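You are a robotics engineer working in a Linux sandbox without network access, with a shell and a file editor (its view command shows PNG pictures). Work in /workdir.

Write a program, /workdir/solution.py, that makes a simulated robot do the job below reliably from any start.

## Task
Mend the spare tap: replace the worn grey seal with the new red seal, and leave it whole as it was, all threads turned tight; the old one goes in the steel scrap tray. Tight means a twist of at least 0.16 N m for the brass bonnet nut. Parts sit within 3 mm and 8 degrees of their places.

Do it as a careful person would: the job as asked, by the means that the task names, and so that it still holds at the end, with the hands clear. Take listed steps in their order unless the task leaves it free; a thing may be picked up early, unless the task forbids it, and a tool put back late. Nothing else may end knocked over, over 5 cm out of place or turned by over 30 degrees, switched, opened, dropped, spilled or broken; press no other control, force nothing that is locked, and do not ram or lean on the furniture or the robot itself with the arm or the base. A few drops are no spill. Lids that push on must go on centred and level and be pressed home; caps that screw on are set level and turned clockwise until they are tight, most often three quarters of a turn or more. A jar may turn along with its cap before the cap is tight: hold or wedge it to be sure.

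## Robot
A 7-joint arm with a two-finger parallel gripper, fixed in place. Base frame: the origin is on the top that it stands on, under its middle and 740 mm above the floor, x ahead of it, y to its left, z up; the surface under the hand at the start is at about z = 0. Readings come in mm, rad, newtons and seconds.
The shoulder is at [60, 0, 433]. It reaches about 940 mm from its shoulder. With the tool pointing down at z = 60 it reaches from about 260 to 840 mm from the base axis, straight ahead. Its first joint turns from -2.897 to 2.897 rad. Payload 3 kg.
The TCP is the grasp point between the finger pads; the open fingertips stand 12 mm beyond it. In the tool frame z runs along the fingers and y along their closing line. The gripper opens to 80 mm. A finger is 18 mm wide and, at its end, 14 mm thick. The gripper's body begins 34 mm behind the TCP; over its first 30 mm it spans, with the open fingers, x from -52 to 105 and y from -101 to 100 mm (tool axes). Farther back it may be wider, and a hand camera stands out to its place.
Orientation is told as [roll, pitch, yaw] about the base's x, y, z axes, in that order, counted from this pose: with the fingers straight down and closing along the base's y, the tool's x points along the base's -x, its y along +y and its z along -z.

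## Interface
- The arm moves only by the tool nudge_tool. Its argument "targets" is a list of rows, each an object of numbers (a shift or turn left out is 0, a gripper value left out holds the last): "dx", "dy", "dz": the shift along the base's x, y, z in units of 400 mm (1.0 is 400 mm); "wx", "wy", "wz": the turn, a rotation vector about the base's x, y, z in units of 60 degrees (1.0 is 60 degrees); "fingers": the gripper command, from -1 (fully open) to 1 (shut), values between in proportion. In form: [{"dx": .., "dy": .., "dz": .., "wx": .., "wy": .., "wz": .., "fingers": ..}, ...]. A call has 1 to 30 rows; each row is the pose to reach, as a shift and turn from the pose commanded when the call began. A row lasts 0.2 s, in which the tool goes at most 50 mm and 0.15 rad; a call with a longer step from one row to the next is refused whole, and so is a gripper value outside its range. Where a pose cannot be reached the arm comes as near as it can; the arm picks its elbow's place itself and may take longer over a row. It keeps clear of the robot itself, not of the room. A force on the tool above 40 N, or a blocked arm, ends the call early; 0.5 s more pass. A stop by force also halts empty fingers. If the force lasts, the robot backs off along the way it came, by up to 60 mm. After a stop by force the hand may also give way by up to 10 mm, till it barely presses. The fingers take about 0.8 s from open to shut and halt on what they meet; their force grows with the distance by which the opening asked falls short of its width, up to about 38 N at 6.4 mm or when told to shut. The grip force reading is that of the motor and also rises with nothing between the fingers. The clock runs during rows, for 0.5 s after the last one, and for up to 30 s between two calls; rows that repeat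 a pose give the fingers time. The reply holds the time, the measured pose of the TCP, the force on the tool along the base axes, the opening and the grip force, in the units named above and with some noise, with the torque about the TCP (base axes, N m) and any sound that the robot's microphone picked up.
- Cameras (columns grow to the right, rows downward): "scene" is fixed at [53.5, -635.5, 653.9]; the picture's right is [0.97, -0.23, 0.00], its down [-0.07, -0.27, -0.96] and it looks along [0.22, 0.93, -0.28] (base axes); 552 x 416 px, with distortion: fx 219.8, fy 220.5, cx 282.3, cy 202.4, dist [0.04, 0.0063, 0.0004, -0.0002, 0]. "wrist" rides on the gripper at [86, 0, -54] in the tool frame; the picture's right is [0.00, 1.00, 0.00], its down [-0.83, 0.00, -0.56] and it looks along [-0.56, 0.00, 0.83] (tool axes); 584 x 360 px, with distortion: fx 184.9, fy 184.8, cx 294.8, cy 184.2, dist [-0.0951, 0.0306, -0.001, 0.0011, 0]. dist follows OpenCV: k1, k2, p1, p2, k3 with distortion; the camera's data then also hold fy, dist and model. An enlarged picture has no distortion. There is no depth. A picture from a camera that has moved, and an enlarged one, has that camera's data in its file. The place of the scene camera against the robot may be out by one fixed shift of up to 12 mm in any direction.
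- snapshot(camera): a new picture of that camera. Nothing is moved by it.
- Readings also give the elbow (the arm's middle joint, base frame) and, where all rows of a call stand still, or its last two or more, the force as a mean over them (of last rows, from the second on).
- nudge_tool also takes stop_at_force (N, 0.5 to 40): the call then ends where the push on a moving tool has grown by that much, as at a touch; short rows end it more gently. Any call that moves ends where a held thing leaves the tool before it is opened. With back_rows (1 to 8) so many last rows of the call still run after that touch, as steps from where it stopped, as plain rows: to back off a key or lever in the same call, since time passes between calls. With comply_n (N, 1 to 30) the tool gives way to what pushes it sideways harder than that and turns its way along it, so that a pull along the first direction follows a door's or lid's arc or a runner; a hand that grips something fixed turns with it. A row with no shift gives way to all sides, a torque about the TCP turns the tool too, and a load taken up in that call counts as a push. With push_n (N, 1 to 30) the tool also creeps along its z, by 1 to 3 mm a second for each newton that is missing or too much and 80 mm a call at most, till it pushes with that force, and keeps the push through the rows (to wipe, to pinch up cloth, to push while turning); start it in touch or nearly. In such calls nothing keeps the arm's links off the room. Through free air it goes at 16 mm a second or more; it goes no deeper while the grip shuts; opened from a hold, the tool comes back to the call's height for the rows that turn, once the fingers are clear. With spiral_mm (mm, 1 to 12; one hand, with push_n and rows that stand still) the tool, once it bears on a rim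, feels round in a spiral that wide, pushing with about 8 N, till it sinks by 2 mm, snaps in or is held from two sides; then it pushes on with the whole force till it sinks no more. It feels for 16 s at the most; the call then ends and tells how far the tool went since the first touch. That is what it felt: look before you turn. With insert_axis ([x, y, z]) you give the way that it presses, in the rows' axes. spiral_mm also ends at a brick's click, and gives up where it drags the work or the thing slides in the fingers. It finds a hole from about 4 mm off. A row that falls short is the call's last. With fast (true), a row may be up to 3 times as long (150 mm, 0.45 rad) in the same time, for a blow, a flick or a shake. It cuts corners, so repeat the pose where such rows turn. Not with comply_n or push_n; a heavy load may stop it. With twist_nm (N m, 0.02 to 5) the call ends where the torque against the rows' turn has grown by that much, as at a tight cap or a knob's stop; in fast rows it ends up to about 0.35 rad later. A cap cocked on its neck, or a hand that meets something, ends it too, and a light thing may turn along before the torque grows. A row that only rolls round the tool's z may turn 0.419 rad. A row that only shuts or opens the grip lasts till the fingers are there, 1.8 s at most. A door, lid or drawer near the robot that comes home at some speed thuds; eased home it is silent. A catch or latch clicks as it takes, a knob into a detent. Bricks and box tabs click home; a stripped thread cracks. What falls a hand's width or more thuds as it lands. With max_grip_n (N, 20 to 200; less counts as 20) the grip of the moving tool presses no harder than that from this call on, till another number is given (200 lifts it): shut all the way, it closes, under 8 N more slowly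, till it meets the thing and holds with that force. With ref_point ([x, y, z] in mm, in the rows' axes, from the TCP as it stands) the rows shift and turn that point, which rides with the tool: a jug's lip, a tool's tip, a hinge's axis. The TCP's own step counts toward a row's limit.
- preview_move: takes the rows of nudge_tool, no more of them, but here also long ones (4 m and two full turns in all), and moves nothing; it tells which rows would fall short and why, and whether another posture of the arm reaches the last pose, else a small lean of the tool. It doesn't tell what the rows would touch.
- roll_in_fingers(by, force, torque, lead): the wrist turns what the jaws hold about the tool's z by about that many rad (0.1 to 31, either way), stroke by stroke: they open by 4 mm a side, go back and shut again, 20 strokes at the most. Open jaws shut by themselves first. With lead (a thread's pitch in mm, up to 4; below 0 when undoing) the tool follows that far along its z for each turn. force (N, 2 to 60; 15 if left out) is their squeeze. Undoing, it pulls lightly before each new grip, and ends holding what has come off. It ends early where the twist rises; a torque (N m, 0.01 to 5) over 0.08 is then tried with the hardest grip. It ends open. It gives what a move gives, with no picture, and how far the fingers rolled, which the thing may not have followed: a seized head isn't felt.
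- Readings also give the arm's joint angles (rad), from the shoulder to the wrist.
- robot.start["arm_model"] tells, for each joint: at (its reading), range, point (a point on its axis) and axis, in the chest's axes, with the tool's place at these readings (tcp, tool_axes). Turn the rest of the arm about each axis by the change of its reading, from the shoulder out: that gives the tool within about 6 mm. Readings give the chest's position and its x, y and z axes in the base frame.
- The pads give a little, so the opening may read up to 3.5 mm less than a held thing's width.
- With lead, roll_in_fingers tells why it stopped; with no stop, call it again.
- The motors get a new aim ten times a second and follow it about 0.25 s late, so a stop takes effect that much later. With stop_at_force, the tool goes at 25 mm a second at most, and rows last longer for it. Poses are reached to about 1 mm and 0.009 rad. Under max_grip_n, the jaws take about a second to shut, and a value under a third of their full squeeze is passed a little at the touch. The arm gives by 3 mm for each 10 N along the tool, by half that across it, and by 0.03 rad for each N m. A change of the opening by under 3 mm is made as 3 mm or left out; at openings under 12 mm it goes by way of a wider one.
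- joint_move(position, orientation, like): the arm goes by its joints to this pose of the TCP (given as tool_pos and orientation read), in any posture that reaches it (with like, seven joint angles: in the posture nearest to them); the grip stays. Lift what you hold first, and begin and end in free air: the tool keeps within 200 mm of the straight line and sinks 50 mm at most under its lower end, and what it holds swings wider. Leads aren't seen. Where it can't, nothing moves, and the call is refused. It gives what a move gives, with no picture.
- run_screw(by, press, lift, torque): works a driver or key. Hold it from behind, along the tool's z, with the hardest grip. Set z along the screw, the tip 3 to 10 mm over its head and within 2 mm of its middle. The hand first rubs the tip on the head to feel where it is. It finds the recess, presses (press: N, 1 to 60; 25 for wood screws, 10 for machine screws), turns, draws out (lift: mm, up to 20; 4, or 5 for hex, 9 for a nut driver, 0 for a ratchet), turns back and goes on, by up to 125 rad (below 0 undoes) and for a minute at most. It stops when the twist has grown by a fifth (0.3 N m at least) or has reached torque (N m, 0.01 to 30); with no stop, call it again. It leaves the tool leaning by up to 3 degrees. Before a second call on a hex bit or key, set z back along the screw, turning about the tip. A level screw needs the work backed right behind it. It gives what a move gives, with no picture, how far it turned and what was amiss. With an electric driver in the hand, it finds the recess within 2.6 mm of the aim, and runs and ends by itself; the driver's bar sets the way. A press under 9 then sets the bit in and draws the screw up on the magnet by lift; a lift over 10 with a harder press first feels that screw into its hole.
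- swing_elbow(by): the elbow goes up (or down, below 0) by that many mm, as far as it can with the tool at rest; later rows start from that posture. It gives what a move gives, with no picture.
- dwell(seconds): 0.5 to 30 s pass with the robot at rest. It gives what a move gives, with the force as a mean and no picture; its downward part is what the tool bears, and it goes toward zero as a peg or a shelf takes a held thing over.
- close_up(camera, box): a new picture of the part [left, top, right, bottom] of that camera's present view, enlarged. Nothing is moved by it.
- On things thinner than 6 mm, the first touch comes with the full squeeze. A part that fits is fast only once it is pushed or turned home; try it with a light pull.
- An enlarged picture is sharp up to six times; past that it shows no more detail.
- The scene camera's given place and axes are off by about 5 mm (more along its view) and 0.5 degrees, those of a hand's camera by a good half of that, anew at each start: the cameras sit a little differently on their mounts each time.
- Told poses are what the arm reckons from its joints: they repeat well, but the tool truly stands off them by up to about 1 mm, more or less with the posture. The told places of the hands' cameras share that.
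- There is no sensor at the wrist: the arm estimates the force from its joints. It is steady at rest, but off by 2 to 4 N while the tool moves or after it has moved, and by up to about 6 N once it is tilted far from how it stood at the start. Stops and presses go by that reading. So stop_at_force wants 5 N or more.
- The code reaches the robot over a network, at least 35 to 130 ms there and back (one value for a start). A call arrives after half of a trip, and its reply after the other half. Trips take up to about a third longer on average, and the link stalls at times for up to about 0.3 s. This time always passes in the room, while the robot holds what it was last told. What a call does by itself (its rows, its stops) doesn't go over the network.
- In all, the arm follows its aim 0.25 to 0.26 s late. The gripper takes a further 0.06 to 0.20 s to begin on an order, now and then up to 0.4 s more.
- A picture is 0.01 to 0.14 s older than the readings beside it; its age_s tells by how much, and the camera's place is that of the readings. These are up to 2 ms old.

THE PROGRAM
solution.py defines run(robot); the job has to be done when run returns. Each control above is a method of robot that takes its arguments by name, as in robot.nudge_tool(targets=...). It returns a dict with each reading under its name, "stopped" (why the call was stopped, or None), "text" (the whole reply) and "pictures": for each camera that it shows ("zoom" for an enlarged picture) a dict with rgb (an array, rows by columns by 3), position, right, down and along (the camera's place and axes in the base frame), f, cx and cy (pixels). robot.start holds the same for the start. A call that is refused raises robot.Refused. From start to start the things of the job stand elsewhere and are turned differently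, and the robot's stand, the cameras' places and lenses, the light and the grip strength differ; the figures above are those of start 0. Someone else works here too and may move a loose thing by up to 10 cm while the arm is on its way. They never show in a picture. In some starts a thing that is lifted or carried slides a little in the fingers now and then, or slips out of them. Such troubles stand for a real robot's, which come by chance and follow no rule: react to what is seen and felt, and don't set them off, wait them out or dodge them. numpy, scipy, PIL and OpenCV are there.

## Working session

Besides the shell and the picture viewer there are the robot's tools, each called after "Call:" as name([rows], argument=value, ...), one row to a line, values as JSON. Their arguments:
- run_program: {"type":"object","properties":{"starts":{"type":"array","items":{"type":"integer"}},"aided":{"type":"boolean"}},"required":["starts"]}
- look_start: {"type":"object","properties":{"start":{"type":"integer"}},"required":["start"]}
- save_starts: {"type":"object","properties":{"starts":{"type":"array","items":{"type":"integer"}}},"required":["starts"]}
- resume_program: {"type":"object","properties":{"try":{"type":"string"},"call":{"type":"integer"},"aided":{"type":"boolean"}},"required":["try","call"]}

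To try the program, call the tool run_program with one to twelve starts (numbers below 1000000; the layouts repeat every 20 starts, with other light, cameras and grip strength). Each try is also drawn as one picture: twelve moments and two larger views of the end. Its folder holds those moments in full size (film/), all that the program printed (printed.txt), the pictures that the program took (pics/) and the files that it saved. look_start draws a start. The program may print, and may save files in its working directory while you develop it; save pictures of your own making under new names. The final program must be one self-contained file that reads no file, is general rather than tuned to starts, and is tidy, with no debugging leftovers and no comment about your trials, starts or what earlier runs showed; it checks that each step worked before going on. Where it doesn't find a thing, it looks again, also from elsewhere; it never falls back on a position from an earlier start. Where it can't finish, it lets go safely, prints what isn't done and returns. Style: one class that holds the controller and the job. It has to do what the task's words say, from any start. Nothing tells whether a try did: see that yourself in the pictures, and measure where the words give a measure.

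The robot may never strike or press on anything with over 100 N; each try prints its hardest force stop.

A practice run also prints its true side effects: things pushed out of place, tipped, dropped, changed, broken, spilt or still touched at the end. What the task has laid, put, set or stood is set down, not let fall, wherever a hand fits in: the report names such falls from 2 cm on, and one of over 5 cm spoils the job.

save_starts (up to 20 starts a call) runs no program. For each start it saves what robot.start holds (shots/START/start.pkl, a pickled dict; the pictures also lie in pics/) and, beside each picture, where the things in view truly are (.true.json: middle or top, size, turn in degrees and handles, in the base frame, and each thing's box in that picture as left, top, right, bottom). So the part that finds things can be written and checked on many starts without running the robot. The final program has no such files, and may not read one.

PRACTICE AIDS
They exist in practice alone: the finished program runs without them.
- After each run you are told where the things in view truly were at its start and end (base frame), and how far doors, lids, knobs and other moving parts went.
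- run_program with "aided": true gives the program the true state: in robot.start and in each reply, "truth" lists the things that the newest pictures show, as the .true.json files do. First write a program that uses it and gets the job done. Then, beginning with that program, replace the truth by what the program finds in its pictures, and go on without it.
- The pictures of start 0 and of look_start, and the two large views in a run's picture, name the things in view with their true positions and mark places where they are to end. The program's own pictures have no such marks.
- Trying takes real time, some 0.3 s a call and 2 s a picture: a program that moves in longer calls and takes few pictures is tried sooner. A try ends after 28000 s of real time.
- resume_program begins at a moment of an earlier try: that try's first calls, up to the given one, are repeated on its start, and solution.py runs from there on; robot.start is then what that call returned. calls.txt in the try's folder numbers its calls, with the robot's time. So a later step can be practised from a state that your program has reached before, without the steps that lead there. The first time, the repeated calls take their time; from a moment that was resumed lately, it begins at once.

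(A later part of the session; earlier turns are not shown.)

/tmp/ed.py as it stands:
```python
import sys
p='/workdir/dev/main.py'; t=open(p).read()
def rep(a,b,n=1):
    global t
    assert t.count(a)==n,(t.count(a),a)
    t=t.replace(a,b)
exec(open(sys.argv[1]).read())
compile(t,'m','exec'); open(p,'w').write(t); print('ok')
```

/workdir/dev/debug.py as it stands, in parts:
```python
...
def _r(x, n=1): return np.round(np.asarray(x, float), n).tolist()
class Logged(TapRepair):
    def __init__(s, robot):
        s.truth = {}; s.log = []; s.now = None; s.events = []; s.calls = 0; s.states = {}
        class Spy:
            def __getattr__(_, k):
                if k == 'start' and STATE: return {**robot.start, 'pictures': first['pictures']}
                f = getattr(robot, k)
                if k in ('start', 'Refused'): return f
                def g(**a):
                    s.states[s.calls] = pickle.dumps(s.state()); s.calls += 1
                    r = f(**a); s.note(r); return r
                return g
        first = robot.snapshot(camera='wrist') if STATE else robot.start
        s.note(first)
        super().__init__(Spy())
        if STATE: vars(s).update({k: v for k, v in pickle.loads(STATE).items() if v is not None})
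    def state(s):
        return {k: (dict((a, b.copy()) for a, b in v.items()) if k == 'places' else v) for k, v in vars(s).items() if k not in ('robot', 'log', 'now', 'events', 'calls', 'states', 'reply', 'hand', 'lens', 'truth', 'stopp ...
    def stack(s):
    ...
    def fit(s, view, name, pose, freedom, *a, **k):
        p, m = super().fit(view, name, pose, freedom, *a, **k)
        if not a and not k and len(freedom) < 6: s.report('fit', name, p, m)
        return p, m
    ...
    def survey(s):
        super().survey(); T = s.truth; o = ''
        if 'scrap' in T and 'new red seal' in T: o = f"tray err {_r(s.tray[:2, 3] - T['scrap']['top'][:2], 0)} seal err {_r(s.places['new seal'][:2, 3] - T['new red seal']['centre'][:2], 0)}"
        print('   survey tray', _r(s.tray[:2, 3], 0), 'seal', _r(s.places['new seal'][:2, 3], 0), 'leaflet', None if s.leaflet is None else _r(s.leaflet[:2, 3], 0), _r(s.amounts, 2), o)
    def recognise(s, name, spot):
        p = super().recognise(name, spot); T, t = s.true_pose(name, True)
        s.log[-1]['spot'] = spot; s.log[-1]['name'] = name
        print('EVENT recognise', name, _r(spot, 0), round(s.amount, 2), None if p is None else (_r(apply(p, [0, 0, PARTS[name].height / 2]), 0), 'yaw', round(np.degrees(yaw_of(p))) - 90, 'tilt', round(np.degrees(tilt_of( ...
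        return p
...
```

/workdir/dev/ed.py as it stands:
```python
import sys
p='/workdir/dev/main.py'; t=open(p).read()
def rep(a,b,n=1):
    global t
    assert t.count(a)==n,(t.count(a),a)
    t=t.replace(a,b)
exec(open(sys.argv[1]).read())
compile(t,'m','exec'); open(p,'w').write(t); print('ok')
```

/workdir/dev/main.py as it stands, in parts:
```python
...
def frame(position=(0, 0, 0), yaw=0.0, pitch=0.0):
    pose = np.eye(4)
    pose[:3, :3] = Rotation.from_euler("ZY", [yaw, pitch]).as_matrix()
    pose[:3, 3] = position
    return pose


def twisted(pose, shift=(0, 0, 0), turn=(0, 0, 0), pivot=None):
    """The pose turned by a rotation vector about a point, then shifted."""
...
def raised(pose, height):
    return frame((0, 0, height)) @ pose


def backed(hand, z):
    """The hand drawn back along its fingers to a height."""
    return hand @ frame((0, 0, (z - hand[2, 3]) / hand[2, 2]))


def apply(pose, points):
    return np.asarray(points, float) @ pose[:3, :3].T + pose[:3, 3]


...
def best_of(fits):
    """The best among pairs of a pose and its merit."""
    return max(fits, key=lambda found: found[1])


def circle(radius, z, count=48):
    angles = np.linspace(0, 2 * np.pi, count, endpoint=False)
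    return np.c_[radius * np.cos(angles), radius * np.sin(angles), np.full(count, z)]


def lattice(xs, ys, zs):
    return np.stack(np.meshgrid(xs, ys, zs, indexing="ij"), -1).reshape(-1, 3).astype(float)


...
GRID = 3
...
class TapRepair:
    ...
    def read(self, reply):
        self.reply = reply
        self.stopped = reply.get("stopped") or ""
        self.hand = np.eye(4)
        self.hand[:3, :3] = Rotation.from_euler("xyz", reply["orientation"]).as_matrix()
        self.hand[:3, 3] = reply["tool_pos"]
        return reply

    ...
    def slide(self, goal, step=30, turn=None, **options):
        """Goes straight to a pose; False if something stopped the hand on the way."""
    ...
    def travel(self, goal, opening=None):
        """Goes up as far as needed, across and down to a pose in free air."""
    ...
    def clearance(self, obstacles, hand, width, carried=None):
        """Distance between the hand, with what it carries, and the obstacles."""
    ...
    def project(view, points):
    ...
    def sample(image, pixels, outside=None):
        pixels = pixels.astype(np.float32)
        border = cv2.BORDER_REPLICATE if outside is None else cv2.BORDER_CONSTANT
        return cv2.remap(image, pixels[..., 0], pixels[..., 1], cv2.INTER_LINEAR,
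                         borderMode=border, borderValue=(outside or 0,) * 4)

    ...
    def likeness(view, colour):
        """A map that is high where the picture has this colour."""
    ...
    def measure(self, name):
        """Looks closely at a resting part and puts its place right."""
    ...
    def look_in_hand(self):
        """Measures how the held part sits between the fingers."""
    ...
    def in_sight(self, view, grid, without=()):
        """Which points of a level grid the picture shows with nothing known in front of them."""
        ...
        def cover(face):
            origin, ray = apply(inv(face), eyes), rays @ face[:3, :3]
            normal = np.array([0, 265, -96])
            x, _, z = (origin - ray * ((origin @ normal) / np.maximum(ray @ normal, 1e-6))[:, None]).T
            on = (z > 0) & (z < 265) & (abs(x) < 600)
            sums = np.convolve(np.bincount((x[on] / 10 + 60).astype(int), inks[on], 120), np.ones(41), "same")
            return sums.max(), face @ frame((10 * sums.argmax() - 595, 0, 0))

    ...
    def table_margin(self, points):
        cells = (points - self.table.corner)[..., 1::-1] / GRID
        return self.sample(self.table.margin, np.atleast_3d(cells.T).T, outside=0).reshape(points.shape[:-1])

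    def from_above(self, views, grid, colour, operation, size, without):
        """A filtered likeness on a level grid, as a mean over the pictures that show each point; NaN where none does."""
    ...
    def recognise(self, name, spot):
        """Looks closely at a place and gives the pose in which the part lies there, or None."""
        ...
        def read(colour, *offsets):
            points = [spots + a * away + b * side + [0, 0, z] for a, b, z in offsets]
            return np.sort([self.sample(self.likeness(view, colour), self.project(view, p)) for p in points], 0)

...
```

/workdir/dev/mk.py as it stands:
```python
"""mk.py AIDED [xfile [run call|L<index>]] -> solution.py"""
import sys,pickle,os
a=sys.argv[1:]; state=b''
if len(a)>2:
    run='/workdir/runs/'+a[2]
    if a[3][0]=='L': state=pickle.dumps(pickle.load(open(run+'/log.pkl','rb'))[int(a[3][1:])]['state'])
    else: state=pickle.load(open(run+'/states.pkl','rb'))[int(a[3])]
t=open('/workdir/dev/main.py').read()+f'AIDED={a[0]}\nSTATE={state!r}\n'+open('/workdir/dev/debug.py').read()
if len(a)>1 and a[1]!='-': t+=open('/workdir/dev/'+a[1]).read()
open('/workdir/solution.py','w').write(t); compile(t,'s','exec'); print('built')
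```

View /workdir/pics/g.png

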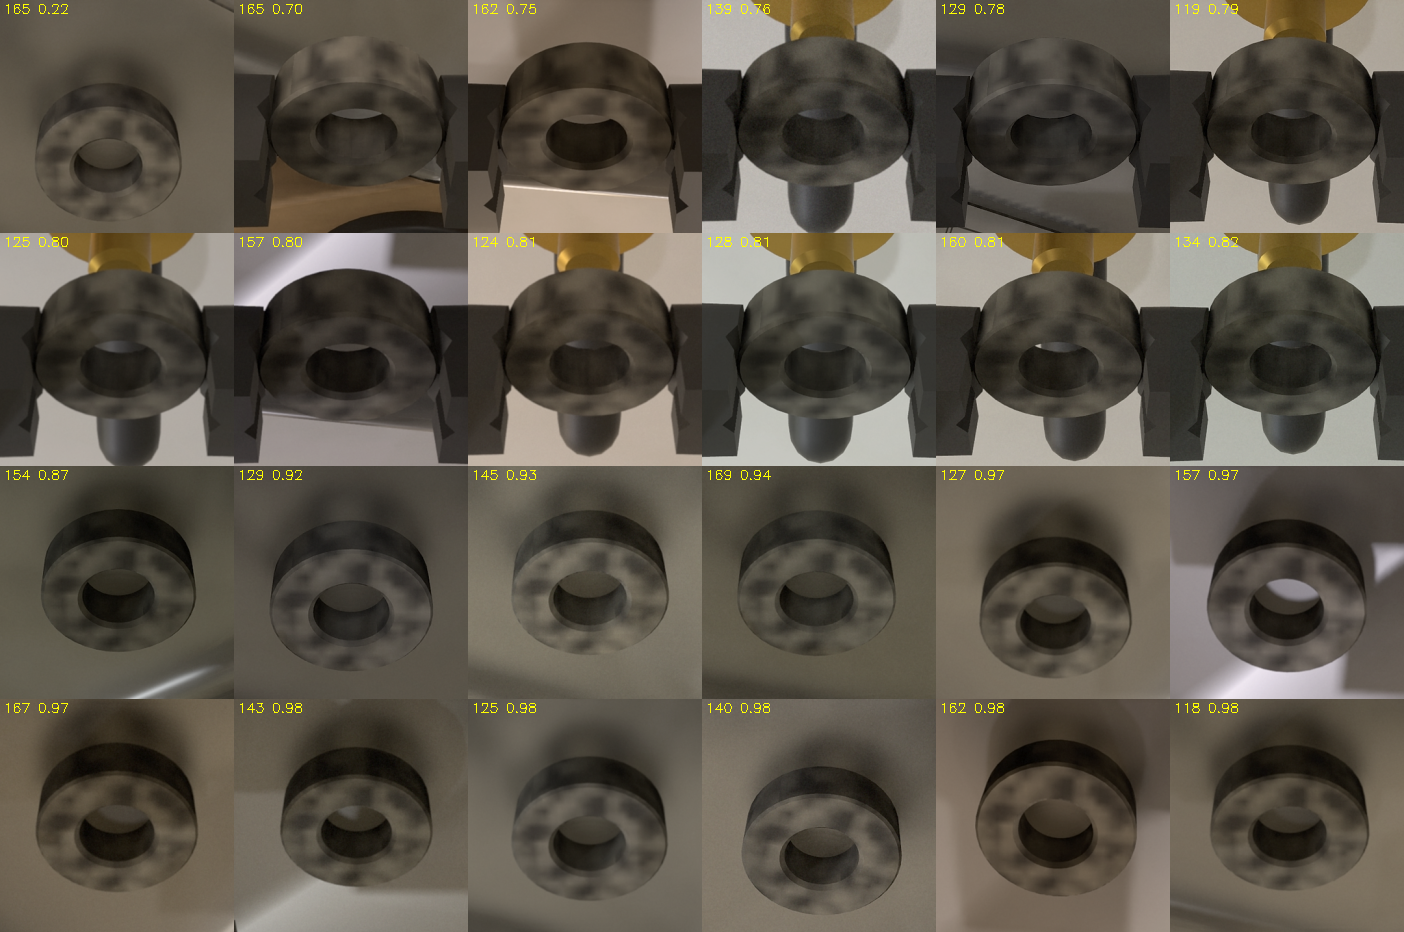

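```bash
cd /workdir && cat > /tmp/e.py <<'E'
rep('''        self.travel(backed(hand, 55))
        self.look_in_hand()
''','''        self.travel(backed(hand, 55))
''')
rep('''        self.places[name] = frame([*self.places[name][:2, 3], 4])
        self.measure(name)
''','''        self.places[name] = frame([*self.places[name][:2, 3], 4])
        self.measure(name, least=0.4)  # grey on steel shows only faintly
''')
rep('''    def measure(self, name):''','''    def measure(self, name, least=0.6):''')
rep('''        if match < 0.6:
            raise LookupError(f"the {name} is not where it was")''','''        if match < least:
            raise LookupError(f"the {name} is not where it was")''')
rep('''            self.slide(raised(hand, self.hand[2, 3] + 1.3 - hand[2, 3]))
''','''            give = 0.3 * np.clip(self.reply["wrist_force"][2] - 1.5, 0, 5)
            self.slide(raised(hand, self.hand[2, 3] + 1.3 + give - hand[2, 3]))
''')
E
python3 dev/ed.py /tmp/e.py && grep -h -B4 "scrap/fetch/pick/close_on" runs/055_start1[56]*/trace.txt | grep -E "^#" | cut -d' ' -f3-13 | cut -c1-150 | awk '{print}' | head -48
```

```text
ok
scrap/fetch/pick/reach_for/go/slide [164.6, -500.1, 136.9] F [-1.2, 0.8, 1.0] w 35.5 0.1
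scrap/fetch/pick/reach_for/lower/slide [164.6, -499.7, 107.7] F [0.0, -0.4, 2.0] w 35.5 0.1
scrap/fetch/pick/reach_for/lower/slide [164.7, -500.3, 103.1] F [-0.3, -0.5, 3.5] w 35.5 0.3
scrap/fetch/pick/reach_for/slide [164.4, -499.5, 104.7] F [-0.5, 0.0, 1.4] w 35.5 0.0
scrap/fetch/pick/close_on/fingers [164.5, -499.6, 104.8] F [-0.2, 0.0, 1.4] w 26.9 42.2
scrap/fetch/pick/reach_for/go/slide [164.9, -551.1, 136.5] F [0.5, 1.1, -1.3] w 35.6 0.0
scrap/fetch/pick/reach_for/lower/slide [164.6, -550.7, 108.0] F [0.8, -0.5, -0.5] w 35.6 0.1
scrap/fetch/pick/reach_for/lower/slide [164.9, -550.9, 104.0] F [1.2, 0.4, -0.6] w 35.6 0.1
scrap/fetch/pick/reach_for/slide [164.8, -550.8, 104.8] F [1.2, 0.8, -0.9] w 35.6 0.1
scrap/fetch/pick/close_on/fingers [164.8, -550.8, 104.7] F [1.3, 0.9, -0.8] w 27.1 37.2
scrap/fetch/pick/reach_for/go/slide [550.9, 64.6, 136.7] F [1.6, -1.2, 1.3] w 35.6 0.1
scrap/fetch/pick/reach_for/lower/slide [550.8, 64.7, 107.3] F [1.5, -0.9, 1.1] w 35.6 0.1
scrap/fetch/pick/reach_for/lower/slide [550.7, 64.7, 104.6] F [1.0, -0.8, 1.4] w 35.6 0.0
scrap/fetch/pick/reach_for/slide [550.8, 64.9, 105.7] F [1.2, -1.0, 1.6] w 35.6 0.0
scrap/fetch/pick/close_on/fingers [550.8, 64.8, 105.7] F [1.1, -1.1, 1.6] w 27.0 38.2
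scrap/fetch/pick/reach_for/go/slide [504.8, 272.5, 137.3] F [0.7, 0.1, 1.3] w 35.8 0.1
scrap/fetch/pick/reach_for/lower/slide [505.2, 272.1, 108.1] F [1.2, 0.1, 2.4] w 35.8 0.1
scrap/fetch/pick/reach_for/lower/slide [505.5, 272.0, 103.5] F [1.4, 0.2, 3.6] w 35.8 0.5
scrap/fetch/pick/reach_for/slide [504.7, 272.5, 104.8] F [1.5, -0.4, 2.0] w 35.8 0.1
scrap/fetch/pick/close_on/fingers [504.9, 272.4, 104.9] F [2.0, -0.6, 2.2] w 26.9 37.6
scrap/fetch/pick/reach_for/go/slide [293.9, -272.5, 136.8] F [-2.2, -0.7, -1.2] w 35.6 0.0
scrap/fetch/pick/reach_for/lower/slide [294.6, -271.8, 107.2] F [-0.3, -0.2, 1.0] w 35.6 0.1
scrap/fetch/pick/reach_for/lower/slide [294.0, -272.0, 104.2] F [0.2, -0.3, 0.3] w 35.6 0.1
scrap/fetch/pick/reach_for/slide [294.7, -273.0, 105.4] F [1.1, -0.1, -0.1] w 35.6 0.1
scrap/fetch/pick/close_on/fingers [294.9, -272.7, 105.4] F [1.4, 0.7, 2.3] w 27.1 34.2
scrap/fetch/pick/reach_for/go/slide [164.8, -451.0, 136.9] F [1.1, -0.6, -1.1] w 35.6 0.1
scrap/fetch/pick/reach_for/lower/slide [165.3, -450.4, 107.8] F [-0.5, -0.8, -1.3] w 35.6 0.1
scrap/fetch/pick/reach_for/lower/slide [165.1, -450.9, 103.6] F [0.5, 1.1, -0.1] w 35.6 0.0
scrap/fetch/pick/reach_for/slide [164.1, -450.4, 104.6] F [-0.9, -0.3, -2.1] w 35.6 0.1
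scrap/fetch/pick/close_on/fingers [164.5, -449.4, 104.6] F [-0.5, -0.4, -2.5] w 27.0 31.1
scrap/fetch/pick/reach_for/go/slide [164.8, -500.8, 136.9] F [0.8, -0.7, 2.9] w 35.6 0.0
scrap/fetch/pick/reach_for/lower/slide [164.5, -500.8, 107.7] F [-0.5, 1.1, 3.4] w 35.6 0.1
scrap/fetch/pick/reach_for/lower/slide [164.4, -500.8, 104.0] F [0.2, 1.7, 4.0] w 35.6 0.0
scrap/fetch/pick/reach_for/slide [164.6, -500.7, 104.9] F [0.0, 0.9, 2.0] w 35.6 0.2
scrap/fetch/pick/close_on/fingers [164.6, -500.9, 104.9] F [-0.6, -0.9, 1.9] w 27.0 34.2
scrap/fetch/pick/reach_for/go/slide [400.7, -306.8, 136.3] F [-1.4, -1.9, 1.1] w 35.7 0.0
scrap/fetch/pick/reach_for/lower/slide [400.8, -307.4, 107.2] F [-1.7, -0.9, 2.5] w 35.7 0.1
scrap/fetch/pick/reach_for/lower/slide [400.8, -307.3, 103.9] F [-0.9, -1.1, 3.4] w 35.7 0.0
scrap/fetch/pick/reach_for/slide [400.6, -307.3, 105.1] F [-2.3, -0.5, 1.8] w 35.7 0.1
scrap/fetch/pick/close_on/fingers [400.8, -307.1, 105.1] F [-1.2, 0.9, 1.7] w 27.0 28.2
scrap/fetch/pick/reach_for/go/slide [265.1, 449.4, 137.6] F [-1.0, 0.9, 0.1] w 35.9 0.1
scrap/fetch/pick/reach_for/lower/slide [265.0, 449.8, 107.8] F [-0.8, -0.3, 0.4] w 35.9 0.0
scrap/fetch/pick/reach_for/lower/slide [265.2, 449.9, 103.4] F [-0.6, -1.2, 4.3] w 35.9 0.3
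scrap/fetch/pick/reach_for/slide [265.1, 449.9, 103.4] F [-0.6, -0.4, 2.0] w 35.9 0.6
scrap/fetch/pick/close_on/fingers [265.1, 449.9, 103.3] F [-0.6, -0.5, 1.8] w 35.5 33.2
scrap/fetch/pick/reach_for/go/slide [400.0, -308.1, 136.8] F [-0.3, 1.5, 0.3] w 35.7 0.0
scrap/fetch/pick/reach_for/lower/slide [399.9, -307.9, 106.7] F [0.1, -1.2, -0.4] w 35.7 0.1
scrap/fetch/pick/reach_for/lower/slide [400.0, -308.1, 104.0] F [-0.7, 0.4, 0.5] w 35.7 0.1
```

```bash
cd /workdir && grep -n "self.amount" dev/main.py | cut -c1-60; awk 'length>120{print FILENAME": "FNR": "length}' dev/main.py; sed -n '/def find_leaflet/,/def spot_tray/p' dev/main.py
```

```text
818:        self.amount = amount
863:        self.amount = best[0]
874:            spots.append(grid.reshape(-1, 3)[patches.arg
933:        self.amount = match
dev/main.py: 245: 121
dev/main.py: 682: 122
dev/main.py: 802: 122
dev/main.py: 816: 124
dev/main.py: 828: 123
dev/main.py: 841: 121
dev/main.py: 870: 125
dev/main.py: 871: 124
dev/main.py: 874: 126
dev/main.py: 915: 125
dev/main.py: 1188: 123
dev/main.py: 1341: 122
    def find_leaflet(self, views):
        """Leans a sheet of the leaflet's size so that it takes in most of the print that the pictures show."""
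        across, along = np.meshgrid(np.linspace(-1.7, 1.7, 110), np.linspace(-1.0, 0.25, 42))
        local = np.c_[across.ravel(), along.ravel(), np.ones(across.size)]
        eyes, rays, inks = [], [], []
        for view in views:
            eye, ray = view.camera[:3, 3], local @ view.camera[:3, :3].T
            darkness = self.likeness(view, "black")
            marks = cv2.morphologyEx(darkness, cv2.MORPH_TOPHAT, np.ones((15, 15))) > 0.09
            ink = self.sample(cv2.blur(cv2.dilate(marks.astype(np.float32), np.ones((7, 7))), (7, 7)),
                              self.project(view, eye + 100 * ray)[None])[0]
            table = eye - ray * eye[2] / np.minimum(ray[:, 2:], -0.01)
            keep = self.in_picture(view, eye + 100 * ray) & (norm(table - self.tap[:3, 3], axis=1) > 90)
            eyes.append(np.tile(eye, (keep.sum(), 1))), rays.append(ray[keep]), inks.append(ink[keep] - 0.25)
        eyes, rays, inks = map(np.concatenate, (eyes, rays, inks))

        def cover(face):
            origin, ray = apply(inv(face), eyes), rays @ face[:3, :3]
            normal = np.array([0, 265, -96])
            x, _, z = (origin - ray * ((origin @ normal) / np.maximum(ray @ normal, 1e-6))[:, None]).T
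            on = (z > 0) & (z < 265) & (abs(x) < 600)
            sums = np.convolve(np.bincount((x[on] / 10 + 60).astype(int), inks[on], 120), np.ones(41), "same")
            return sums.max(), face @ frame((10 * sums.argmax() - 595, 0, 0))

        sheet = lattice(np.linspace(-180, 180, 60), [0], np.linspace(15, 240, 36)) @ [[1, 0, 0], [0, 1, 0], [0, 0.362, 1]]
        prints = [cv2.GaussianBlur(darkness, (0, 0), 1.5) - cv2.GaussianBlur(darkness, (0, 0), 7)
                  for darkness in (self.likeness(view, "black") for view in views)]

        def agreement(face):
            points = apply(face, sheet)[None]
            values = np.array([self.sample(image, self.project(view, points)) * self.in_picture(view, points)
                               for view, image in zip(views, prints)])
            return (values.sum(0) ** 2 - (values**2).sum(0)).sum()

        faces = [frame(self.tap[:3, 3], yaw) @ frame((0, distance, 0))
                 for yaw in np.arange(0, 6.28, 0.12) for distance in range(50, 400, 18)]
        amount, face = max(map(cover, faces), key=lambda found: found[0])
        if amount > 80:
            faces = [face @ frame((0, shift, 0), turn) for shift in range(-60, 61, 6) for turn in np.arange(-9, 10) * 0.035]
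            self.leaflet = cover(max(faces, key=agreement))[1] @ frame((0, -15, 0))
        self.amount = amount

    def map_table(self, views):
        """Notes how far each place is from the table's edge and from the leaflet."""
        grid = self.ground(self.tap[:2, 3], 600, 0)
        near = norm(grid - self.tap[:3, 3], axis=-1) < 200
        strange = count = 0
        for view in views:
            seen, pixels = self.in_sight(view, grid), self.project(view, grid)
            wood, dark = (self.sample(self.likeness(view, colour), pixels) for colour in ("brass", "black"))
            strange += seen & ((wood > np.median(wood[seen & near]) + 0.085) | (dark > np.median(dark[seen & near]) + 0.3))
            count += seen
        off = cv2.morphologyEx((strange > 0.5 * count).astype(np.uint8), cv2.MORPH_OPEN, np.ones((15, 15)))
        if self.leaflet is not None:
            x, y, _ = np.moveaxis(apply(inv(self.leaflet), grid), -1, 0)
            off[(y > 150) | (y > 0) & (abs(x) < 215)] = 1
        self.table = SimpleNamespace(corner=grid[0, 0], margin=GRID * cv2.distanceTransform(1 - off, cv2.DIST_L2, 5))

    def table_margin(self, points):
        cells = (points - self.table.corner)[..., 1::-1] / GRID
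        return self.sample(self.table.margin, np.atleast_3d(cells.T).T, outside=0).reshape(points.shape[:-1])

    def from_above(self, views, grid, colour, operation, size, without):
        """A filtered likeness on a level grid, as a mean over the pictures that show each point; NaN where none does."""
        total = count = 0
        for view in views:
            seen = self.in_sight(view, grid, without)
            likeness = self.sample(self.likeness(view, colour), self.project(view, grid))
            total += seen * cv2.morphologyEx(likeness, operation, np.ones((size, size)))
            count += seen
        return np.where(count > 0, total / np.maximum(count, 1), np.nan).astype(np.float32)

    def spot_tray(self, views, centre, reach):
```

```bash
cd /workdir && cp dev/main.py dev/main_v2.py && cat > /tmp/e.py <<'E'
rep('''        """Presses down till the hand stands at this height with this force; gives way sideways and rocks what sticks."""''',
'''        """Presses down till the hand stands at this height with this force; yields sideways and rocks what sticks."""''')
rep('''            rings = [self.sample(self.likeness(view, "black"), self.project(view, apply(pose, circle(r, z, 24) + shifts)))
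                     for r in (inner, outer)]
''','''            rings = [self.read_off(view, "black", apply(pose, circle(radius, z, 24) + shifts))
                     for radius in (inner, outer)]
''')
rep('''    def outline(self, view''','''    def read_off(self, view, colour, points):
        """The likeness to a colour where the picture shows these points."""
        return self.sample(self.likeness(view, colour), self.project(view, points))

    def outline(self, view''')
rep('''self.sample(self.likeness(view, "white"), self.project(view, apply(pose, stripes))).mean(1)''','''self.read_off(view, "white", apply(pose, stripes)).mean(1)''')
rep('''            eyes.append(np.tile(eye, (keep.sum(), 1))), rays.append(ray[keep]), inks.append(ink[keep] - 0.25)
        eyes, rays, inks = map(np.concatenate, (eyes, rays, inks))
''','''            sights.append((np.tile(eye, (keep.sum(), 1)), ray[keep], ink[keep] - 0.25))
        eyes, rays, inks = map(np.concatenate, zip(*sights))
''')
rep('''        eyes, rays, inks = [], [], []
''','''        sights = []
''')
rep('''            return sums.max(), face @ frame((10 * sums.argmax() - 595, 0, 0))

        sheet = lattice(np.linspace(-180, 180, 60), [0], np.linspace(15, 240, 36)) @ [[1, 0, 0], [0, 1, 0], [0, 0.362, 1]]
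''','''            return face @ frame((10 * sums.argmax() - 595, 0, 0)), sums.max()

        sheet = lattice(np.linspace(-180, 180, 60), [0], np.linspace(15, 240, 36))
        sheet[:, 1] = 0.362 * sheet[:, 2]
''')
rep('''        amount, face = max(map(cover, faces), key=lambda found: found[0])
        if amount > 80:
            faces = [face @ frame((0, shift, 0), turn) for shift in range(-60, 61, 6) for turn in np.arange(-9, 10) * 0.035]
            self.leaflet = cover(max(faces, key=agreement))[1] @ frame((0, -15, 0))
        self.amount = amount
''','''        face, amount = best_of(map(cover, faces))
        if amount > 80:
            faces = [face @ frame((0, shift, 0), turn)
                     for shift in range(-60, 61, 6) for turn in np.arange(-9, 10) * 0.035]
            self.leaflet = cover(max(faces, key=agreement))[0] @ frame((0, -15, 0))
''')
rep('''            seen, pixels = self.in_sight(view, grid), self.project(view, grid)
            wood, dark = (self.sample(self.likeness(view, colour), pixels) for colour in ("brass", "black"))
            strange += seen & ((wood > np.median(wood[seen & near]) + 0.085) | (dark > np.median(dark[seen & near]) + 0.3))
''','''            seen = self.in_sight(view, grid)
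            wood, dark = (self.read_off(view, colour, grid) for colour in ("brass", "black"))
            strange += seen & ((wood > np.median(wood[seen & near]) + 0.085)
                               | (dark > np.median(dark[seen & near]) + 0.3))
''')
rep('''        """A filtered likeness on a level grid, as a mean over the pictures that show each point; NaN where none does."""''',
'''        """A filtered likeness on a level grid, as a mean over the pictures that show each point, else NaN."""''')
rep('''            likeness = self.sample(self.likeness(view, colour), self.project(view, grid))
            total += seen * cv2.morphologyEx(likeness, operation, np.ones((size, size)))
''','''            total += seen * cv2.morphologyEx(self.read_off(view, colour, grid), operation, np.ones((size, size)))
''')
rep('''        self.amount = best[0]
''','')
rep('''        patches = self.from_above(views, grid, spec.pieces[0].colour, cv2.MORPH_TOPHAT, int(spec.radius + 5), [name, "tray"])
        patches = cv2.GaussianBlur(np.nan_to_num(patches), (0, 0), 0.5 * spec.radius / GRID) * (self.table_margin(grid) > 5)
''','''        patches = self.from_above(views, grid, spec.colour, cv2.MORPH_TOPHAT, int(spec.radius + 5), [name, "tray"])
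        patches = cv2.GaussianBlur(np.nan_to_num(patches), (0, 0), 0.5 * spec.radius / GRID)
        patches *= self.table_margin(grid) > 5
''')
rep("; self.amounts = getattr(self, 'amounts', []) + [patches.max()]","")
rep('''        radius=radius, opening=opening or 2 * radius + 22, corners=corners, height=corners[:, 2].max())''',
'''        colour=pieces[0].colour, radius=radius, opening=opening or 2 * radius + 22, corners=corners,
        height=corners[:, 2].max())''')
rep('''        colour, reach = spec.pieces[0].colour, 25 + np.ptp(spec.corners, axis=0).max()''','''        reach = 25 + np.ptp(spec.corners, axis=0).max()''')
rep('''        patch = np.nan_to_num(self.from_above([view], grid, colour, cv2.MORPH_TOPHAT, int(spec.radius + 12), [name, "tray"]))
        patch = cv2.GaussianBlur(patch, (0, 0), 1)
''','''        patch = self.from_above([view], grid, spec.colour, cv2.MORPH_TOPHAT, int(spec.radius + 12), [name, "tray"])
        patch = cv2.GaussianBlur(np.nan_to_num(patch), (0, 0), 1)
''')
rep('''        self.amount = match
''','')
rep('''            return np.sort([self.sample(self.likeness(view, colour), self.project(view, p)) for p in points], 0)''',
'''            return np.sort([self.read_off(view, colour, probe) for probe in points], 0)''')
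rep('''                    if self.clearance(everything, hand, 0) > 3 and all(
                            self.clearance(others, twisted(hand, length * way), 0) > 3 for length in (25, 50, stroke + 8)):
''','''                    path = [twisted(hand, length * way) for length in (25, 50, stroke + 8)]
                    if self.clearance(everything, hand, 0) > 3 and all(self.clearance(others, p, 0) > 3 for p in path):
''')
rep('''        """Puts a toppled part down with the hand leaning so far that it stands again, or at least comes to lie better."""''',
'''        """Puts a toppled part down with the hand leaning so far that it stands again, or at least lies better."""''')
E
python3 dev/ed.py /tmp/e.py && python3 - <<'E'
p='/workdir/dev/debug.py'; t=open(p).read()
t=t.replace(", _r(s.amounts, 2), o)",", o)")
t=t.replace("        if not a and not k and len(freedom) < 6:","        s.matches.append(m)\n        if not a and not k and len(freedom) < 6:")
t=t.replace("        p = super().recognise(name, spot);","        s.matches = []; p = super().recognise(name, spot); s.amount = max(s.matches);")
t=t.replace("s.truth = {}; s.log = [];","s.matches = []; s.truth = {}; s.log = [];").replace("'stopped', 'cur')","'stopped', 'cur', 'matches')")
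open(p,'w').write(t)
E
awk 'length>120{print FILENAME": "FNR": "length}' dev/main.py; python3 -m pyflakes dev/main.py 2>&1 | head; python3 dev/mk.py 1
```

```text
ok
python3.13: No module named pyflakes
built
```

Call:
run_program(starts=[170,171,172,173,174,175,176,177,178,179,180,181], aided=true)

```text
start 170: the program ran to its end; ended at 658 s after 324 calls; force stops 0; side effects: none; picture: runs/056_start170/film.png
truly, at the start (base frame, mm): new red seal middle [212.0, -372.0, 5.0], turned 148.0 degrees; black tap handle middle [126.0, -430.0, 163.0], turned -160.0 degrees; black shroud middle [115.0, -400.0, 109.0], turned -160.0 degrees; scrap top [80.0, -261.0, 4.0], turned -19.0 degrees; leaflet middle [413.0, -203.0, 133.0], turned -78.0 degrees; steel scrap tray middle [80.0, -261.0, 11.0], turned -19.0 degrees
truly, at the end (base frame, mm): black tap handle middle [126.0, -429.0, 165.0], turned -161.0 degrees; black shroud middle [115.0, -400.0, 109.0], turned -160.0 degrees; worn grey seal middle [78.0, -261.0, 9.0], turned -139.0 degrees; scrap top [80.0, -261.0, 4.0], turned -19.0 degrees; steel scrap tray middle [80.0, -261.0, 11.0], turned -19.0 degrees; leaflet middle [413.0, -203.0, 133.0], turned -78.0 degrees
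The tap is mended.
cpu 10

start 171: the program ran to its end; ended at 680 s after 324 calls; force stops 0; side effects: none; picture: runs/056_start171/film.png
truly, at the start (base frame, mm): new red seal middle [322.0, 545.0, 5.0], turned 133.0 degrees; black tap handle middle [280.0, 385.0, 163.0], turned 155.0 degrees; black shroud middle [293.0, 414.0, 109.0], turned 155.0 degrees; scrap top [470.0, 605.0, 4.0], turned -135.0 degrees
truly, at the end (base frame, mm): black tap handle middle [281.0, 386.0, 165.0], turned 155.0 degrees; black shroud middle [293.0, 414.0, 109.0], turned 155.0 degrees; worn grey seal middle [471.0, 604.0, 9.0], turned 158.0 degrees; scrap top [470.0, 605.0, 4.0], turned -135.0 degrees; steel scrap tray middle [470.0, 605.0, 11.0], turned -135.0 degrees; leaflet middle [617.0, 328.0, 133.0], turned -144.0 degrees
The tap is mended.
cpu 9

start 172: the program ran to its end; ended at 706 s after 341 calls; force stops 0; side effects: none; picture: runs/056_start172/film.png
truly, at the start (base frame, mm): new red seal middle [594.0, 205.0, 5.0], turned 140.0 degrees; black tap handle middle [492.0, 102.0, 163.0], turned 155.0 degrees; black shroud middle [506.0, 131.0, 109.0], turned 155.0 degrees; scrap top [682.0, 322.0, 4.0], turned -135.0 degrees
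truly, at the end (base frame, mm): black tap handle middle [493.0, 102.0, 165.0], turned 155.0 degrees; black shroud middle [506.0, 131.0, 109.0], turned 155.0 degrees; worn grey seal middle [686.0, 321.0, 9.0], turned 158.0 degrees; scrap top [682.0, 322.0, 4.0], turned -135.0 degrees; leaflet middle [799.0, -1.0, 133.0], turned -138.0 degrees; steel scrap tray middle [682.0, 322.0, 11.0], turned -135.0 degrees
The tap is mended.
cpu 9

start 173: the program ran to its end; ended at 688 s after 329 calls; force stops 0; side effects: none; picture: runs/056_start173/film.png
truly, at the start (base frame, mm): new red seal middle [527.0, 228.0, 5.0], turned -74.0 degrees; black tap handle middle [521.0, 124.0, 163.0], turned 110.0 degrees; black shroud middle [550.0, 135.0, 109.0], turned 110.0 degrees; scrap top [711.0, 77.0, 4.0], turned -64.0 degrees
truly, at the end (base frame, mm): black tap handle middle [521.0, 124.0, 165.0], turned 110.0 degrees; black shroud middle [550.0, 135.0, 109.0], turned 110.0 degrees; worn grey seal middle [711.0, 77.0, 9.0], turned 113.0 degrees; scrap top [711.0, 77.0, 4.0], turned -64.0 degrees; steel scrap tray middle [711.0, 77.0, 11.0], turned -64.0 degrees; leaflet middle [598.0, -190.0, 133.0], turned -175.0 degrees
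The tap is mended.
cpu 9

start 174: the program ran to its end; ended at 423 s after 240 calls; force stops 0; side effects: none; picture: runs/056_start174/film.png
truly, at the start (base frame, mm): new red seal middle [0.0, -454.0, 5.0], turned 160.0 degrees; black tap handle middle [176.0, -530.0, 163.0], turned -160.0 degrees; black shroud middle [165.0, -500.0, 109.0], turned -160.0 degrees; scrap top [155.0, -240.0, 4.0], turned -90.0 degrees; leaflet middle [438.0, -353.0, 133.0], turned -100.0 degrees; steel scrap tray middle [155.0, -240.0, 11.0], turned -90.0 degrees
truly, at the end (base frame, mm): new red seal middle [165.0, -501.0, 97.0], turned 47.0 degrees; blue tap cartridge middle [164.0, -498.0, 134.0], turned -160.0 degrees; black tap handle middle [28.0, -649.0, 12.0], turned -160.0 degrees; brass bonnet nut middle [176.0, -358.0, 22.0], turned 128.0 degrees; leaflet middle [438.0, -353.0, 133.0], turned -100.0 degrees
EVENT #103 229s ('the nut is not where it was') hand [167.0, -360.0, 98.0] w 65.8 <- take_off/move_aside/set_down/park/measure
EVENT recognise nut [130.0, -388.0, 15.0] 1.0 ([131.0, -389.0, 22.0], 'yaw', -142, 'tilt', 90) ([131.0, -387.0, 22.0], 129.0, 90)
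Stopped: there is no room for the hand at the nut. 
cpu 8

start 175: the program ran to its end; ended at 1116 s after 554 calls; force stops 1, the hardest at 44 N; side effects: none; picture: runs/056_start175/film.png
truly, at the start (base frame, mm): new red seal middle [165.0, 584.0, 5.0], turned -57.0 degrees; black tap handle middle [126.0, 470.0, 163.0], turned -160.0 degrees; black shroud middle [115.0, 500.0, 109.0], turned -160.0 degrees; scrap top [105.0, 760.0, 4.0], turned -90.0 degrees
truly, at the end (base frame, mm): black tap handle middle [126.0, 470.0, 165.0], turned -160.0 degrees; black shroud middle [115.0, 500.0, 109.0], turned -160.0 degrees; worn grey seal middle [107.0, 760.0, 9.0], turned -157.0 degrees; scrap top [105.0, 760.0, 4.0], turned -90.0 degrees; steel scrap tray middle [105.0, 760.0, 11.0], turned -90.0 degrees; leaflet middle [433.0, 688.0, 133.0], turned -97.0 degrees
EVENT #179 382s ('the new seal could not be measured') hand [165.0, 584.0, 45.0] w 35.9 <- put_on/fetch/pick/reach_for
EVENT recognise new seal [166.0, 584.0, 4.0] 1.0 ([165.0, 584.0, 4.0], 'yaw', -92, 'tilt', 0) ([165.0, 584.0, 5.0], -57.0, 0)
EVENT #217 456s ('the new seal could not be measured') hand [165.0, 585.0, 45.0] w 35.9 <- put_on/fetch/pick/reach_for
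EVENT recognise new seal [165.0, 584.0, 4.0] 1.0 ([165.0, 584.0, 4.0], 'yaw', -90, 'tilt', 0) ([165.0, 584.0, 5.0], -57.0, 0)
EVENT #255 534s ('the new seal could not be measured') hand [166.0, 585.0, 44.0] w 35.9 <- put_on/fetch/pick/reach_for
EVENT recognise new seal [165.0, 584.0, 4.0] 0.99 ([165.0, 584.0, 4.0], 'yaw', -90, 'tilt', 0) ([165.0, 584.0, 5.0], -57.0, 0)
EVENT #301 622s ('the new seal slipped') hand [166.0, 584.0, 111.0] w 24.0 <- put_on/travel/go/slide
EVENT recognise new seal [166.0, 591.0, 4.0] 1.0 ([167.0, 592.0, 4.0], 'yaw', -88, 'tilt', 0) ([166.0, 592.0, 5.0], -90.0, 0)
EVENT #465 971s ('the handle slipped') hand [-63.0, 565.0, 86.0] w 4.3 <- put_on/travel/go/slide
EVENT recognise handle [-57.0, 546.0, 12.0] 0.98 ([-57.0, 546.0, 12.0], 'yaw', -207, 'tilt', 180) ([-42.0, 519.0, 12.0], 29.0, 180)
EVENT recognise handle [-42.0, 456.0, 12.0] 0.91 ([-40.0, 463.0, 15.0], 'yaw', -90, 'tilt', 90) ([-11.0, 468.0, 14.0], 140.0, 98)
EVENT recognise handle [-59.0, 558.0, 12.0] 0.97 ([-53.0, 567.0, 12.0], 'yaw', -130, 'tilt', 0) ([-30.0, 548.0, 12.0], -130.0, 0)
The tap is mended.
cpu 19

start 176: the program ran to its end; ended at 764 s after 376 calls; force stops 0; side effects: none; picture: runs/056_start176/film.png
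truly, at the start (base frame, mm): new red seal middle [329.0, 532.0, 5.0], turned -102.0 degrees; black tap handle middle [280.0, 385.0, 163.0], turned 155.0 degrees; black shroud middle [293.0, 414.0, 109.0], turned 155.0 degrees; scrap top [470.0, 605.0, 4.0], turned -135.0 degrees; leaflet middle [483.0, 196.0, 133.0], turned -152.0 degrees
truly, at the end (base frame, mm): black tap handle middle [280.0, 385.0, 165.0], turned 155.0 degrees; black shroud middle [293.0, 414.0, 109.0], turned 165.0 degrees; worn grey seal middle [471.0, 604.0, 9.0], turned 158.0 degrees; scrap top [470.0, 605.0, 4.0], turned -135.0 degrees; leaflet middle [483.0, 196.0, 133.0], turned -152.0 degrees; steel scrap tray middle [470.0, 605.0, 11.0], turned -135.0 degrees
EVENT #63 96s ('the shroud clings to a finger') hand [185.0, 570.0, 70.0] w 74.9 <- take_off/move_aside/set_down/park/release
The tap is mended.
cpu 9

start 177: the program ran to its end; ended at 671 s after 318 calls; force stops 0; side effects: none; picture: runs/056_start177/film.png
truly, at the start (base frame, mm): new red seal middle [453.0, -125.0, 5.0], turned -110.0 degrees; black tap handle middle [499.0, -250.0, 163.0], turned -115.0 degrees; black shroud middle [470.0, -237.0, 109.0], turned -115.0 degrees; scrap top [279.0, -60.0, 4.0], turned -45.0 degrees; steel scrap tray middle [279.0, -60.0, 11.0], turned -45.0 degrees
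truly, at the end (base frame, mm): black tap handle middle [498.0, -249.0, 164.0], turned -115.0 degrees; black shroud middle [470.0, -237.0, 109.0], turned -115.0 degrees; worn grey seal middle [278.0, -60.0, 9.0], turned -120.0 degrees; scrap top [279.0, -60.0, 4.0], turned -45.0 degrees; steel scrap tray middle [279.0, -60.0, 11.0], turned -45.0 degrees; leaflet middle [643.0, 52.0, 133.0], turned -49.0 degrees
The tap is mended.
cpu 9

start 178: the program ran to its end; ended at 684 s after 337 calls; force stops 2, the hardest at 56 N; side effects: none; picture: runs/056_start178/film.png
truly, at the start (base frame, mm): new red seal middle [169.0, -498.0, 5.0], turned -3.0 degrees; black tap handle middle [76.0, -530.0, 163.0], turned -160.0 degrees; black shroud middle [65.0, -500.0, 109.0], turned -160.0 degrees; scrap top [103.0, -324.0, 4.0], turned -177.0 degrees
truly, at the end (base frame, mm): black tap handle middle [76.0, -530.0, 165.0], turned -160.0 degrees; black shroud middle [65.0, -500.0, 109.0], turned -160.0 degrees; worn grey seal middle [104.0, -324.0, 9.0], turned -157.0 degrees; scrap top [103.0, -324.0, 4.0], turned -177.0 degrees; steel scrap tray middle [103.0, -324.0, 11.0], turned -177.0 degrees; leaflet middle [353.0, -400.0, 133.0], turned -91.0 degrees
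The tap is mended.
cpu 9

start 179: the program ran to its end; ended at 654 s after 330 calls; force stops 0; side effects: none; picture: runs/056_start179/film.png
truly, at the start (base frame, mm): new red seal middle [111.0, -392.0, 5.0], turned 111.0 degrees; black tap handle middle [176.0, -580.0, 163.0], turned -160.0 degrees; black shroud middle [165.0, -550.0, 109.0], turned -160.0 degrees; scrap top [155.0, -290.0, 4.0], turned -90.0 degrees; steel scrap tray middle [155.0, -290.0, 11.0], turned -90.0 degrees; leaflet middle [476.0, -495.0, 133.0], turned -87.0 degrees
truly, at the end (base frame, mm): black tap handle middle [176.0, -579.0, 165.0], turned -160.0 degrees; black shroud middle [165.0, -550.0, 109.0], turned -160.0 degrees; worn grey seal middle [156.0, -291.0, 9.0], turned -157.0 degrees; scrap top [155.0, -290.0, 4.0], turned -90.0 degrees; leaflet middle [476.0, -495.0, 133.0], turned -87.0 degrees; steel scrap tray middle [155.0, -290.0, 11.0], turned -90.0 degrees
The tap is mended.
cpu 9

start 180: the program ran to its end; ended at 729 s after 351 calls; force stops 0; side effects: none; picture: runs/056_start180/film.png
truly, at the start (base frame, mm): new red seal middle [391.0, 67.0, 5.0], turned 91.0 degrees; black tap handle middle [579.0, 76.0, 163.0], turned -70.0 degrees; black shroud middle [550.0, 65.0, 109.0], turned -70.0 degrees; scrap top [517.0, -45.0, 4.0], turned 71.0 degrees; leaflet middle [442.0, 249.0, 133.0], turned 0.0 degrees
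truly, at the end (base frame, mm): black tap handle middle [579.0, 75.0, 164.0], turned -70.0 degrees; black shroud middle [550.0, 65.0, 109.0], turned -70.0 degrees; worn grey seal middle [518.0, -46.0, 9.0], turned -16.0 degrees; scrap top [517.0, -45.0, 4.0], turned 71.0 degrees; leaflet middle [442.0, 249.0, 133.0], turned 0.0 degrees; steel scrap tray middle [517.0, -45.0, 11.0], turned 71.0 degrees
EVENT #156 343s ('the new seal is not where it was') hand [392.0, 68.0, 45.0] w 35.9 <- put_on/fetch/pick/reach_for/measure
EVENT recognise new seal [335.0, 41.0, 4.0] 1.0 ([337.0, 40.0, 4.0], 'yaw', -85, 'tilt', 0) ([337.0, 41.0, 5.0], 95.0, 0)
The tap is mended.
cpu 9

start 181: the program ran to its end; ended at 795 s after 394 calls; force stops 0; side effects: none; picture: runs/056_start181/film.png
truly, at the start (base frame, mm): new red seal middle [598.0, 388.0, 5.0], turned 68.0 degrees; black tap handle middle [492.0, 244.0, 163.0], turned 155.0 degrees; black shroud middle [506.0, 272.0, 109.0], turned 155.0 degrees; scrap top [682.0, 463.0, 4.0], turned -135.0 degrees
truly, at the end (base frame, mm): black tap handle middle [492.0, 244.0, 165.0], turned 155.0 degrees; black shroud middle [506.0, 272.0, 109.0], turned 155.0 degrees; worn grey seal middle [682.0, 463.0, 9.0], turned 158.0 degrees; scrap top [683.0, 464.0, 4.0], turned -135.0 degrees; leaflet middle [805.0, 255.0, 133.0], turned -119.0 degrees; steel scrap tray middle [683.0, 464.0, 11.0], turned -135.0 degrees
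EVENT #63 91s ('the shroud clings to a finger') hand [425.0, 444.0, 70.0] w 74.8 <- take_off/move_aside/set_down/park/release
The tap is mended.
cpu 10
```

```bash
cd /workdir; awk -F'[# ]' '/^#/{n=$2} n>=92 && n<=104' runs/056_start174/trace.txt | cut -c1-230; echo ....; awk -F'[# ]' '/^#/{n=$2} n>=222' runs/056_start174/trace.txt | cut -c1-200 | head -30
```

```text
#92 214 take_off/move_aside/pick/lift_off/go/slide [165.0, -500.8, 234.3] F [-1.5, -0.3, -3.3] w 44.9 32.8 q [-0.3, 0.13, -0.22]
   fit nut match 0.90 at [165.8, -503.0, 178.4] rel [2.2, 0.0, -55.9] rot [-0.0, 0.2] | err [2.1, 0.1, -1.2] yaw 178.3 truetilt 1
   fit nut match 0.96 at [164.6, -501.5, 179.4] rel [0.4, -0.6, -54.9] rot [-0.0, -1.0] | err [0.3, -0.5, -0.2] yaw 178.3 truetilt 1
#94 215 take_off/move_aside/set_down/park/travel/straighten/back_off/slide [165.2, -500.6, 237.8] F [-0.9, 0.2, -4.0] w 44.9 33.0 q [-0.31, 0.13, -0.22]
#95 216 take_off/move_aside/set_down/park/travel/straighten/jump [165.4, -500.6, 237.2] F [-1.6, 0.2, -3.6] w 44.9 32.8 q [-0.04, 0.01, -0.14]
#96 218 take_off/move_aside/set_down/park/travel/jump [167.4, -360.0, 237.5] F [-0.4, -0.9, -2.5] w 44.9 33.1 q [-0.01, -0.01, -0.34]
#97 223 take_off/move_aside/set_down/park/travel/go/slide [167.0, -360.4, 69.0] F [-0.2, -0.8, 0.0] w 44.9 33.3 q [0.01, 0.04, -0.39]
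   fit nut match 0.91 at [166.9, -360.9, 14.0] rel [0.3, -0.5, -55.0] rot [-0.0, 0.2] | err [1.2, 0.1, -0.6] yaw 178.7 truetilt 0
#99 224 take_off/move_aside/set_down/park/lower/slide [166.9, -360.1, 57.2] F [-0.9, 0.5, -1.2] w 44.9 33.5 q [0.01, 0.04, -0.39]
#100 226 take_off/move_aside/set_down/park/lower/slide [166.6, -360.3, 54.1] F [-1.0, -0.6, 0.2] w 44.9 33.3 q [0.01, 0.04, -0.39] stopped in row 7: the force on the tool changed by as much as was asked
#101 228 take_off/move_aside/set_down/park/release/fingers [166.7, -360.2, 54.0] F [-0.5, -0.2, 1.1] w 65.6 0.0 q [0.01, 0.04, -0.39]
#102 229 take_off/move_aside/set_down/park/release/back_off/slide [166.9, -360.4, 97.8] F [-1.5, -0.1, -2.2] w 65.8 0.1 q [0.0, 0.04, -0.38]
   fit nut match 0.00 at [166.5, -360.8, 0.0] rel [0.1, -0.8, -97.8] rot [-0.0, -0.0] | err [-0.8, 56.1, 8.3] yaw 152.7 truetilt 90
EVENT #103 229s ('the nut is not where it was') hand [167.0, -360.0, 98.0] w 65.8 <- take_off/move_aside/set_down/park/measure
Trying again: the nut is not where it was.
#104 230 recover/fingers [166.7, -360.2, 98.0] F [-1.3, -0.2, -2.0] w 65.8 0.0 q [0.0, 0.04, -0.38]
....
#222 401 put_on/push [165.7, -501.0, 134.2] F [-0.9, 2.6, 12.5] w 26.5 32.9 q [-0.02, 0.03, -0.15]
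#223 402 put_on/push [165.7, -501.1, 134.2] F [-2.1, 3.1, 15.5] w 26.5 32.6 q [-0.02, 0.02, -0.15]
#224 404 put_on/push [165.7, -501.2, 134.2] F [-2.5, 4.1, 17.4] w 26.5 33.1 q [-0.02, 0.03, -0.15]
#225 405 put_on/push [165.8, -501.3, 134.2] F [-1.1, 1.3, 18.4] w 26.5 33.4 q [-0.02, 0.03, -0.15]
#226 406 put_on/push [165.8, -501.3, 134.2] F [0.3, 3.9, 21.0] w 26.5 32.7 q [-0.02, 0.02, -0.15]
#227 408 put_on/push [165.8, -501.4, 134.1] F [-1.2, 5.1, 24.3] w 26.5 33.1 q [-0.02, 0.03, -0.15]
#228 409 put_on/push [165.8, -501.4, 134.1] F [-1.7, 5.2, 24.0] w 26.5 33.3 q [-0.02, 0.03, -0.15]
#229 410 put_on/push [165.8, -501.4, 134.1] F [-1.9, -0.2, 26.0] w 26.5 32.4 q [-0.02, 0.03, -0.15]
#230 412 put_on/push [166.1, -501.3, 134.1] F [-1.4, 6.2, 31.5] w 26.5 33.2 q [-0.02, 0.03, -0.15]
#231 414 put_on/ease_off [165.7, -500.8, 134.1] F [-0.2, -4.2, 7.5] w 26.5 33.3 q [-0.02, 0.03, -0.15]
#232 416 put_on/ease_off [165.5, -500.4, 134.1] F [1.1, -6.2, 2.5] w 26.5 33.0 q [-0.02, 0.03, -0.15]
#233 417 put_on/release/fingers [165.4, -500.3, 134.1] F [-1.5, -0.4, 0.3] w 49.6 0.0 q [-0.02, 0.03, -0.15]
#234 418 put_on/release/back_off/slide [164.7, -497.8, 199.6] F [0.1, 0.9, -3.2] w 49.6 0.1 q [-0.04, 0.02, -0.15]
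#235 419 put_on/travel/go/slide [165.0, -498.1, 202.1] F [-0.4, -0.3, -2.4] w 49.6 0.0 q [-0.04, 0.02, -0.14]
#236 420 put_on/travel/jump [165.2, -500.5, 202.1] F [-0.6, 1.1, -1.2] w 49.6 0.1 q [-0.04, 0.02, -0.14]
   fit cartridge match 0.98 at [165.5, -500.7, 100.9] rel [0.6, 0.4, -101.2] rot [0.3, -0.2] | err [0.8, 0.5, -0.5] yaw -0.2 truetilt 0
===== put_on nut
Stopped: there is no room for the hand at the nut. Not done: put on the nut, put on the shroud, put on the handle
#238 421 withdraw/fingers [165.5, -500.8, 202.3] F [0.1, 0.0, -1.5] w 69.5 0.0 q [-0.04, 0.02, -0.14]
#239 423 withdraw/back_off/slide [165.6, -500.8, 289.7] F [-0.7, 0.1, -1.9] w 69.5 0.1 q [-0.06, 0.01, -0.14]
```

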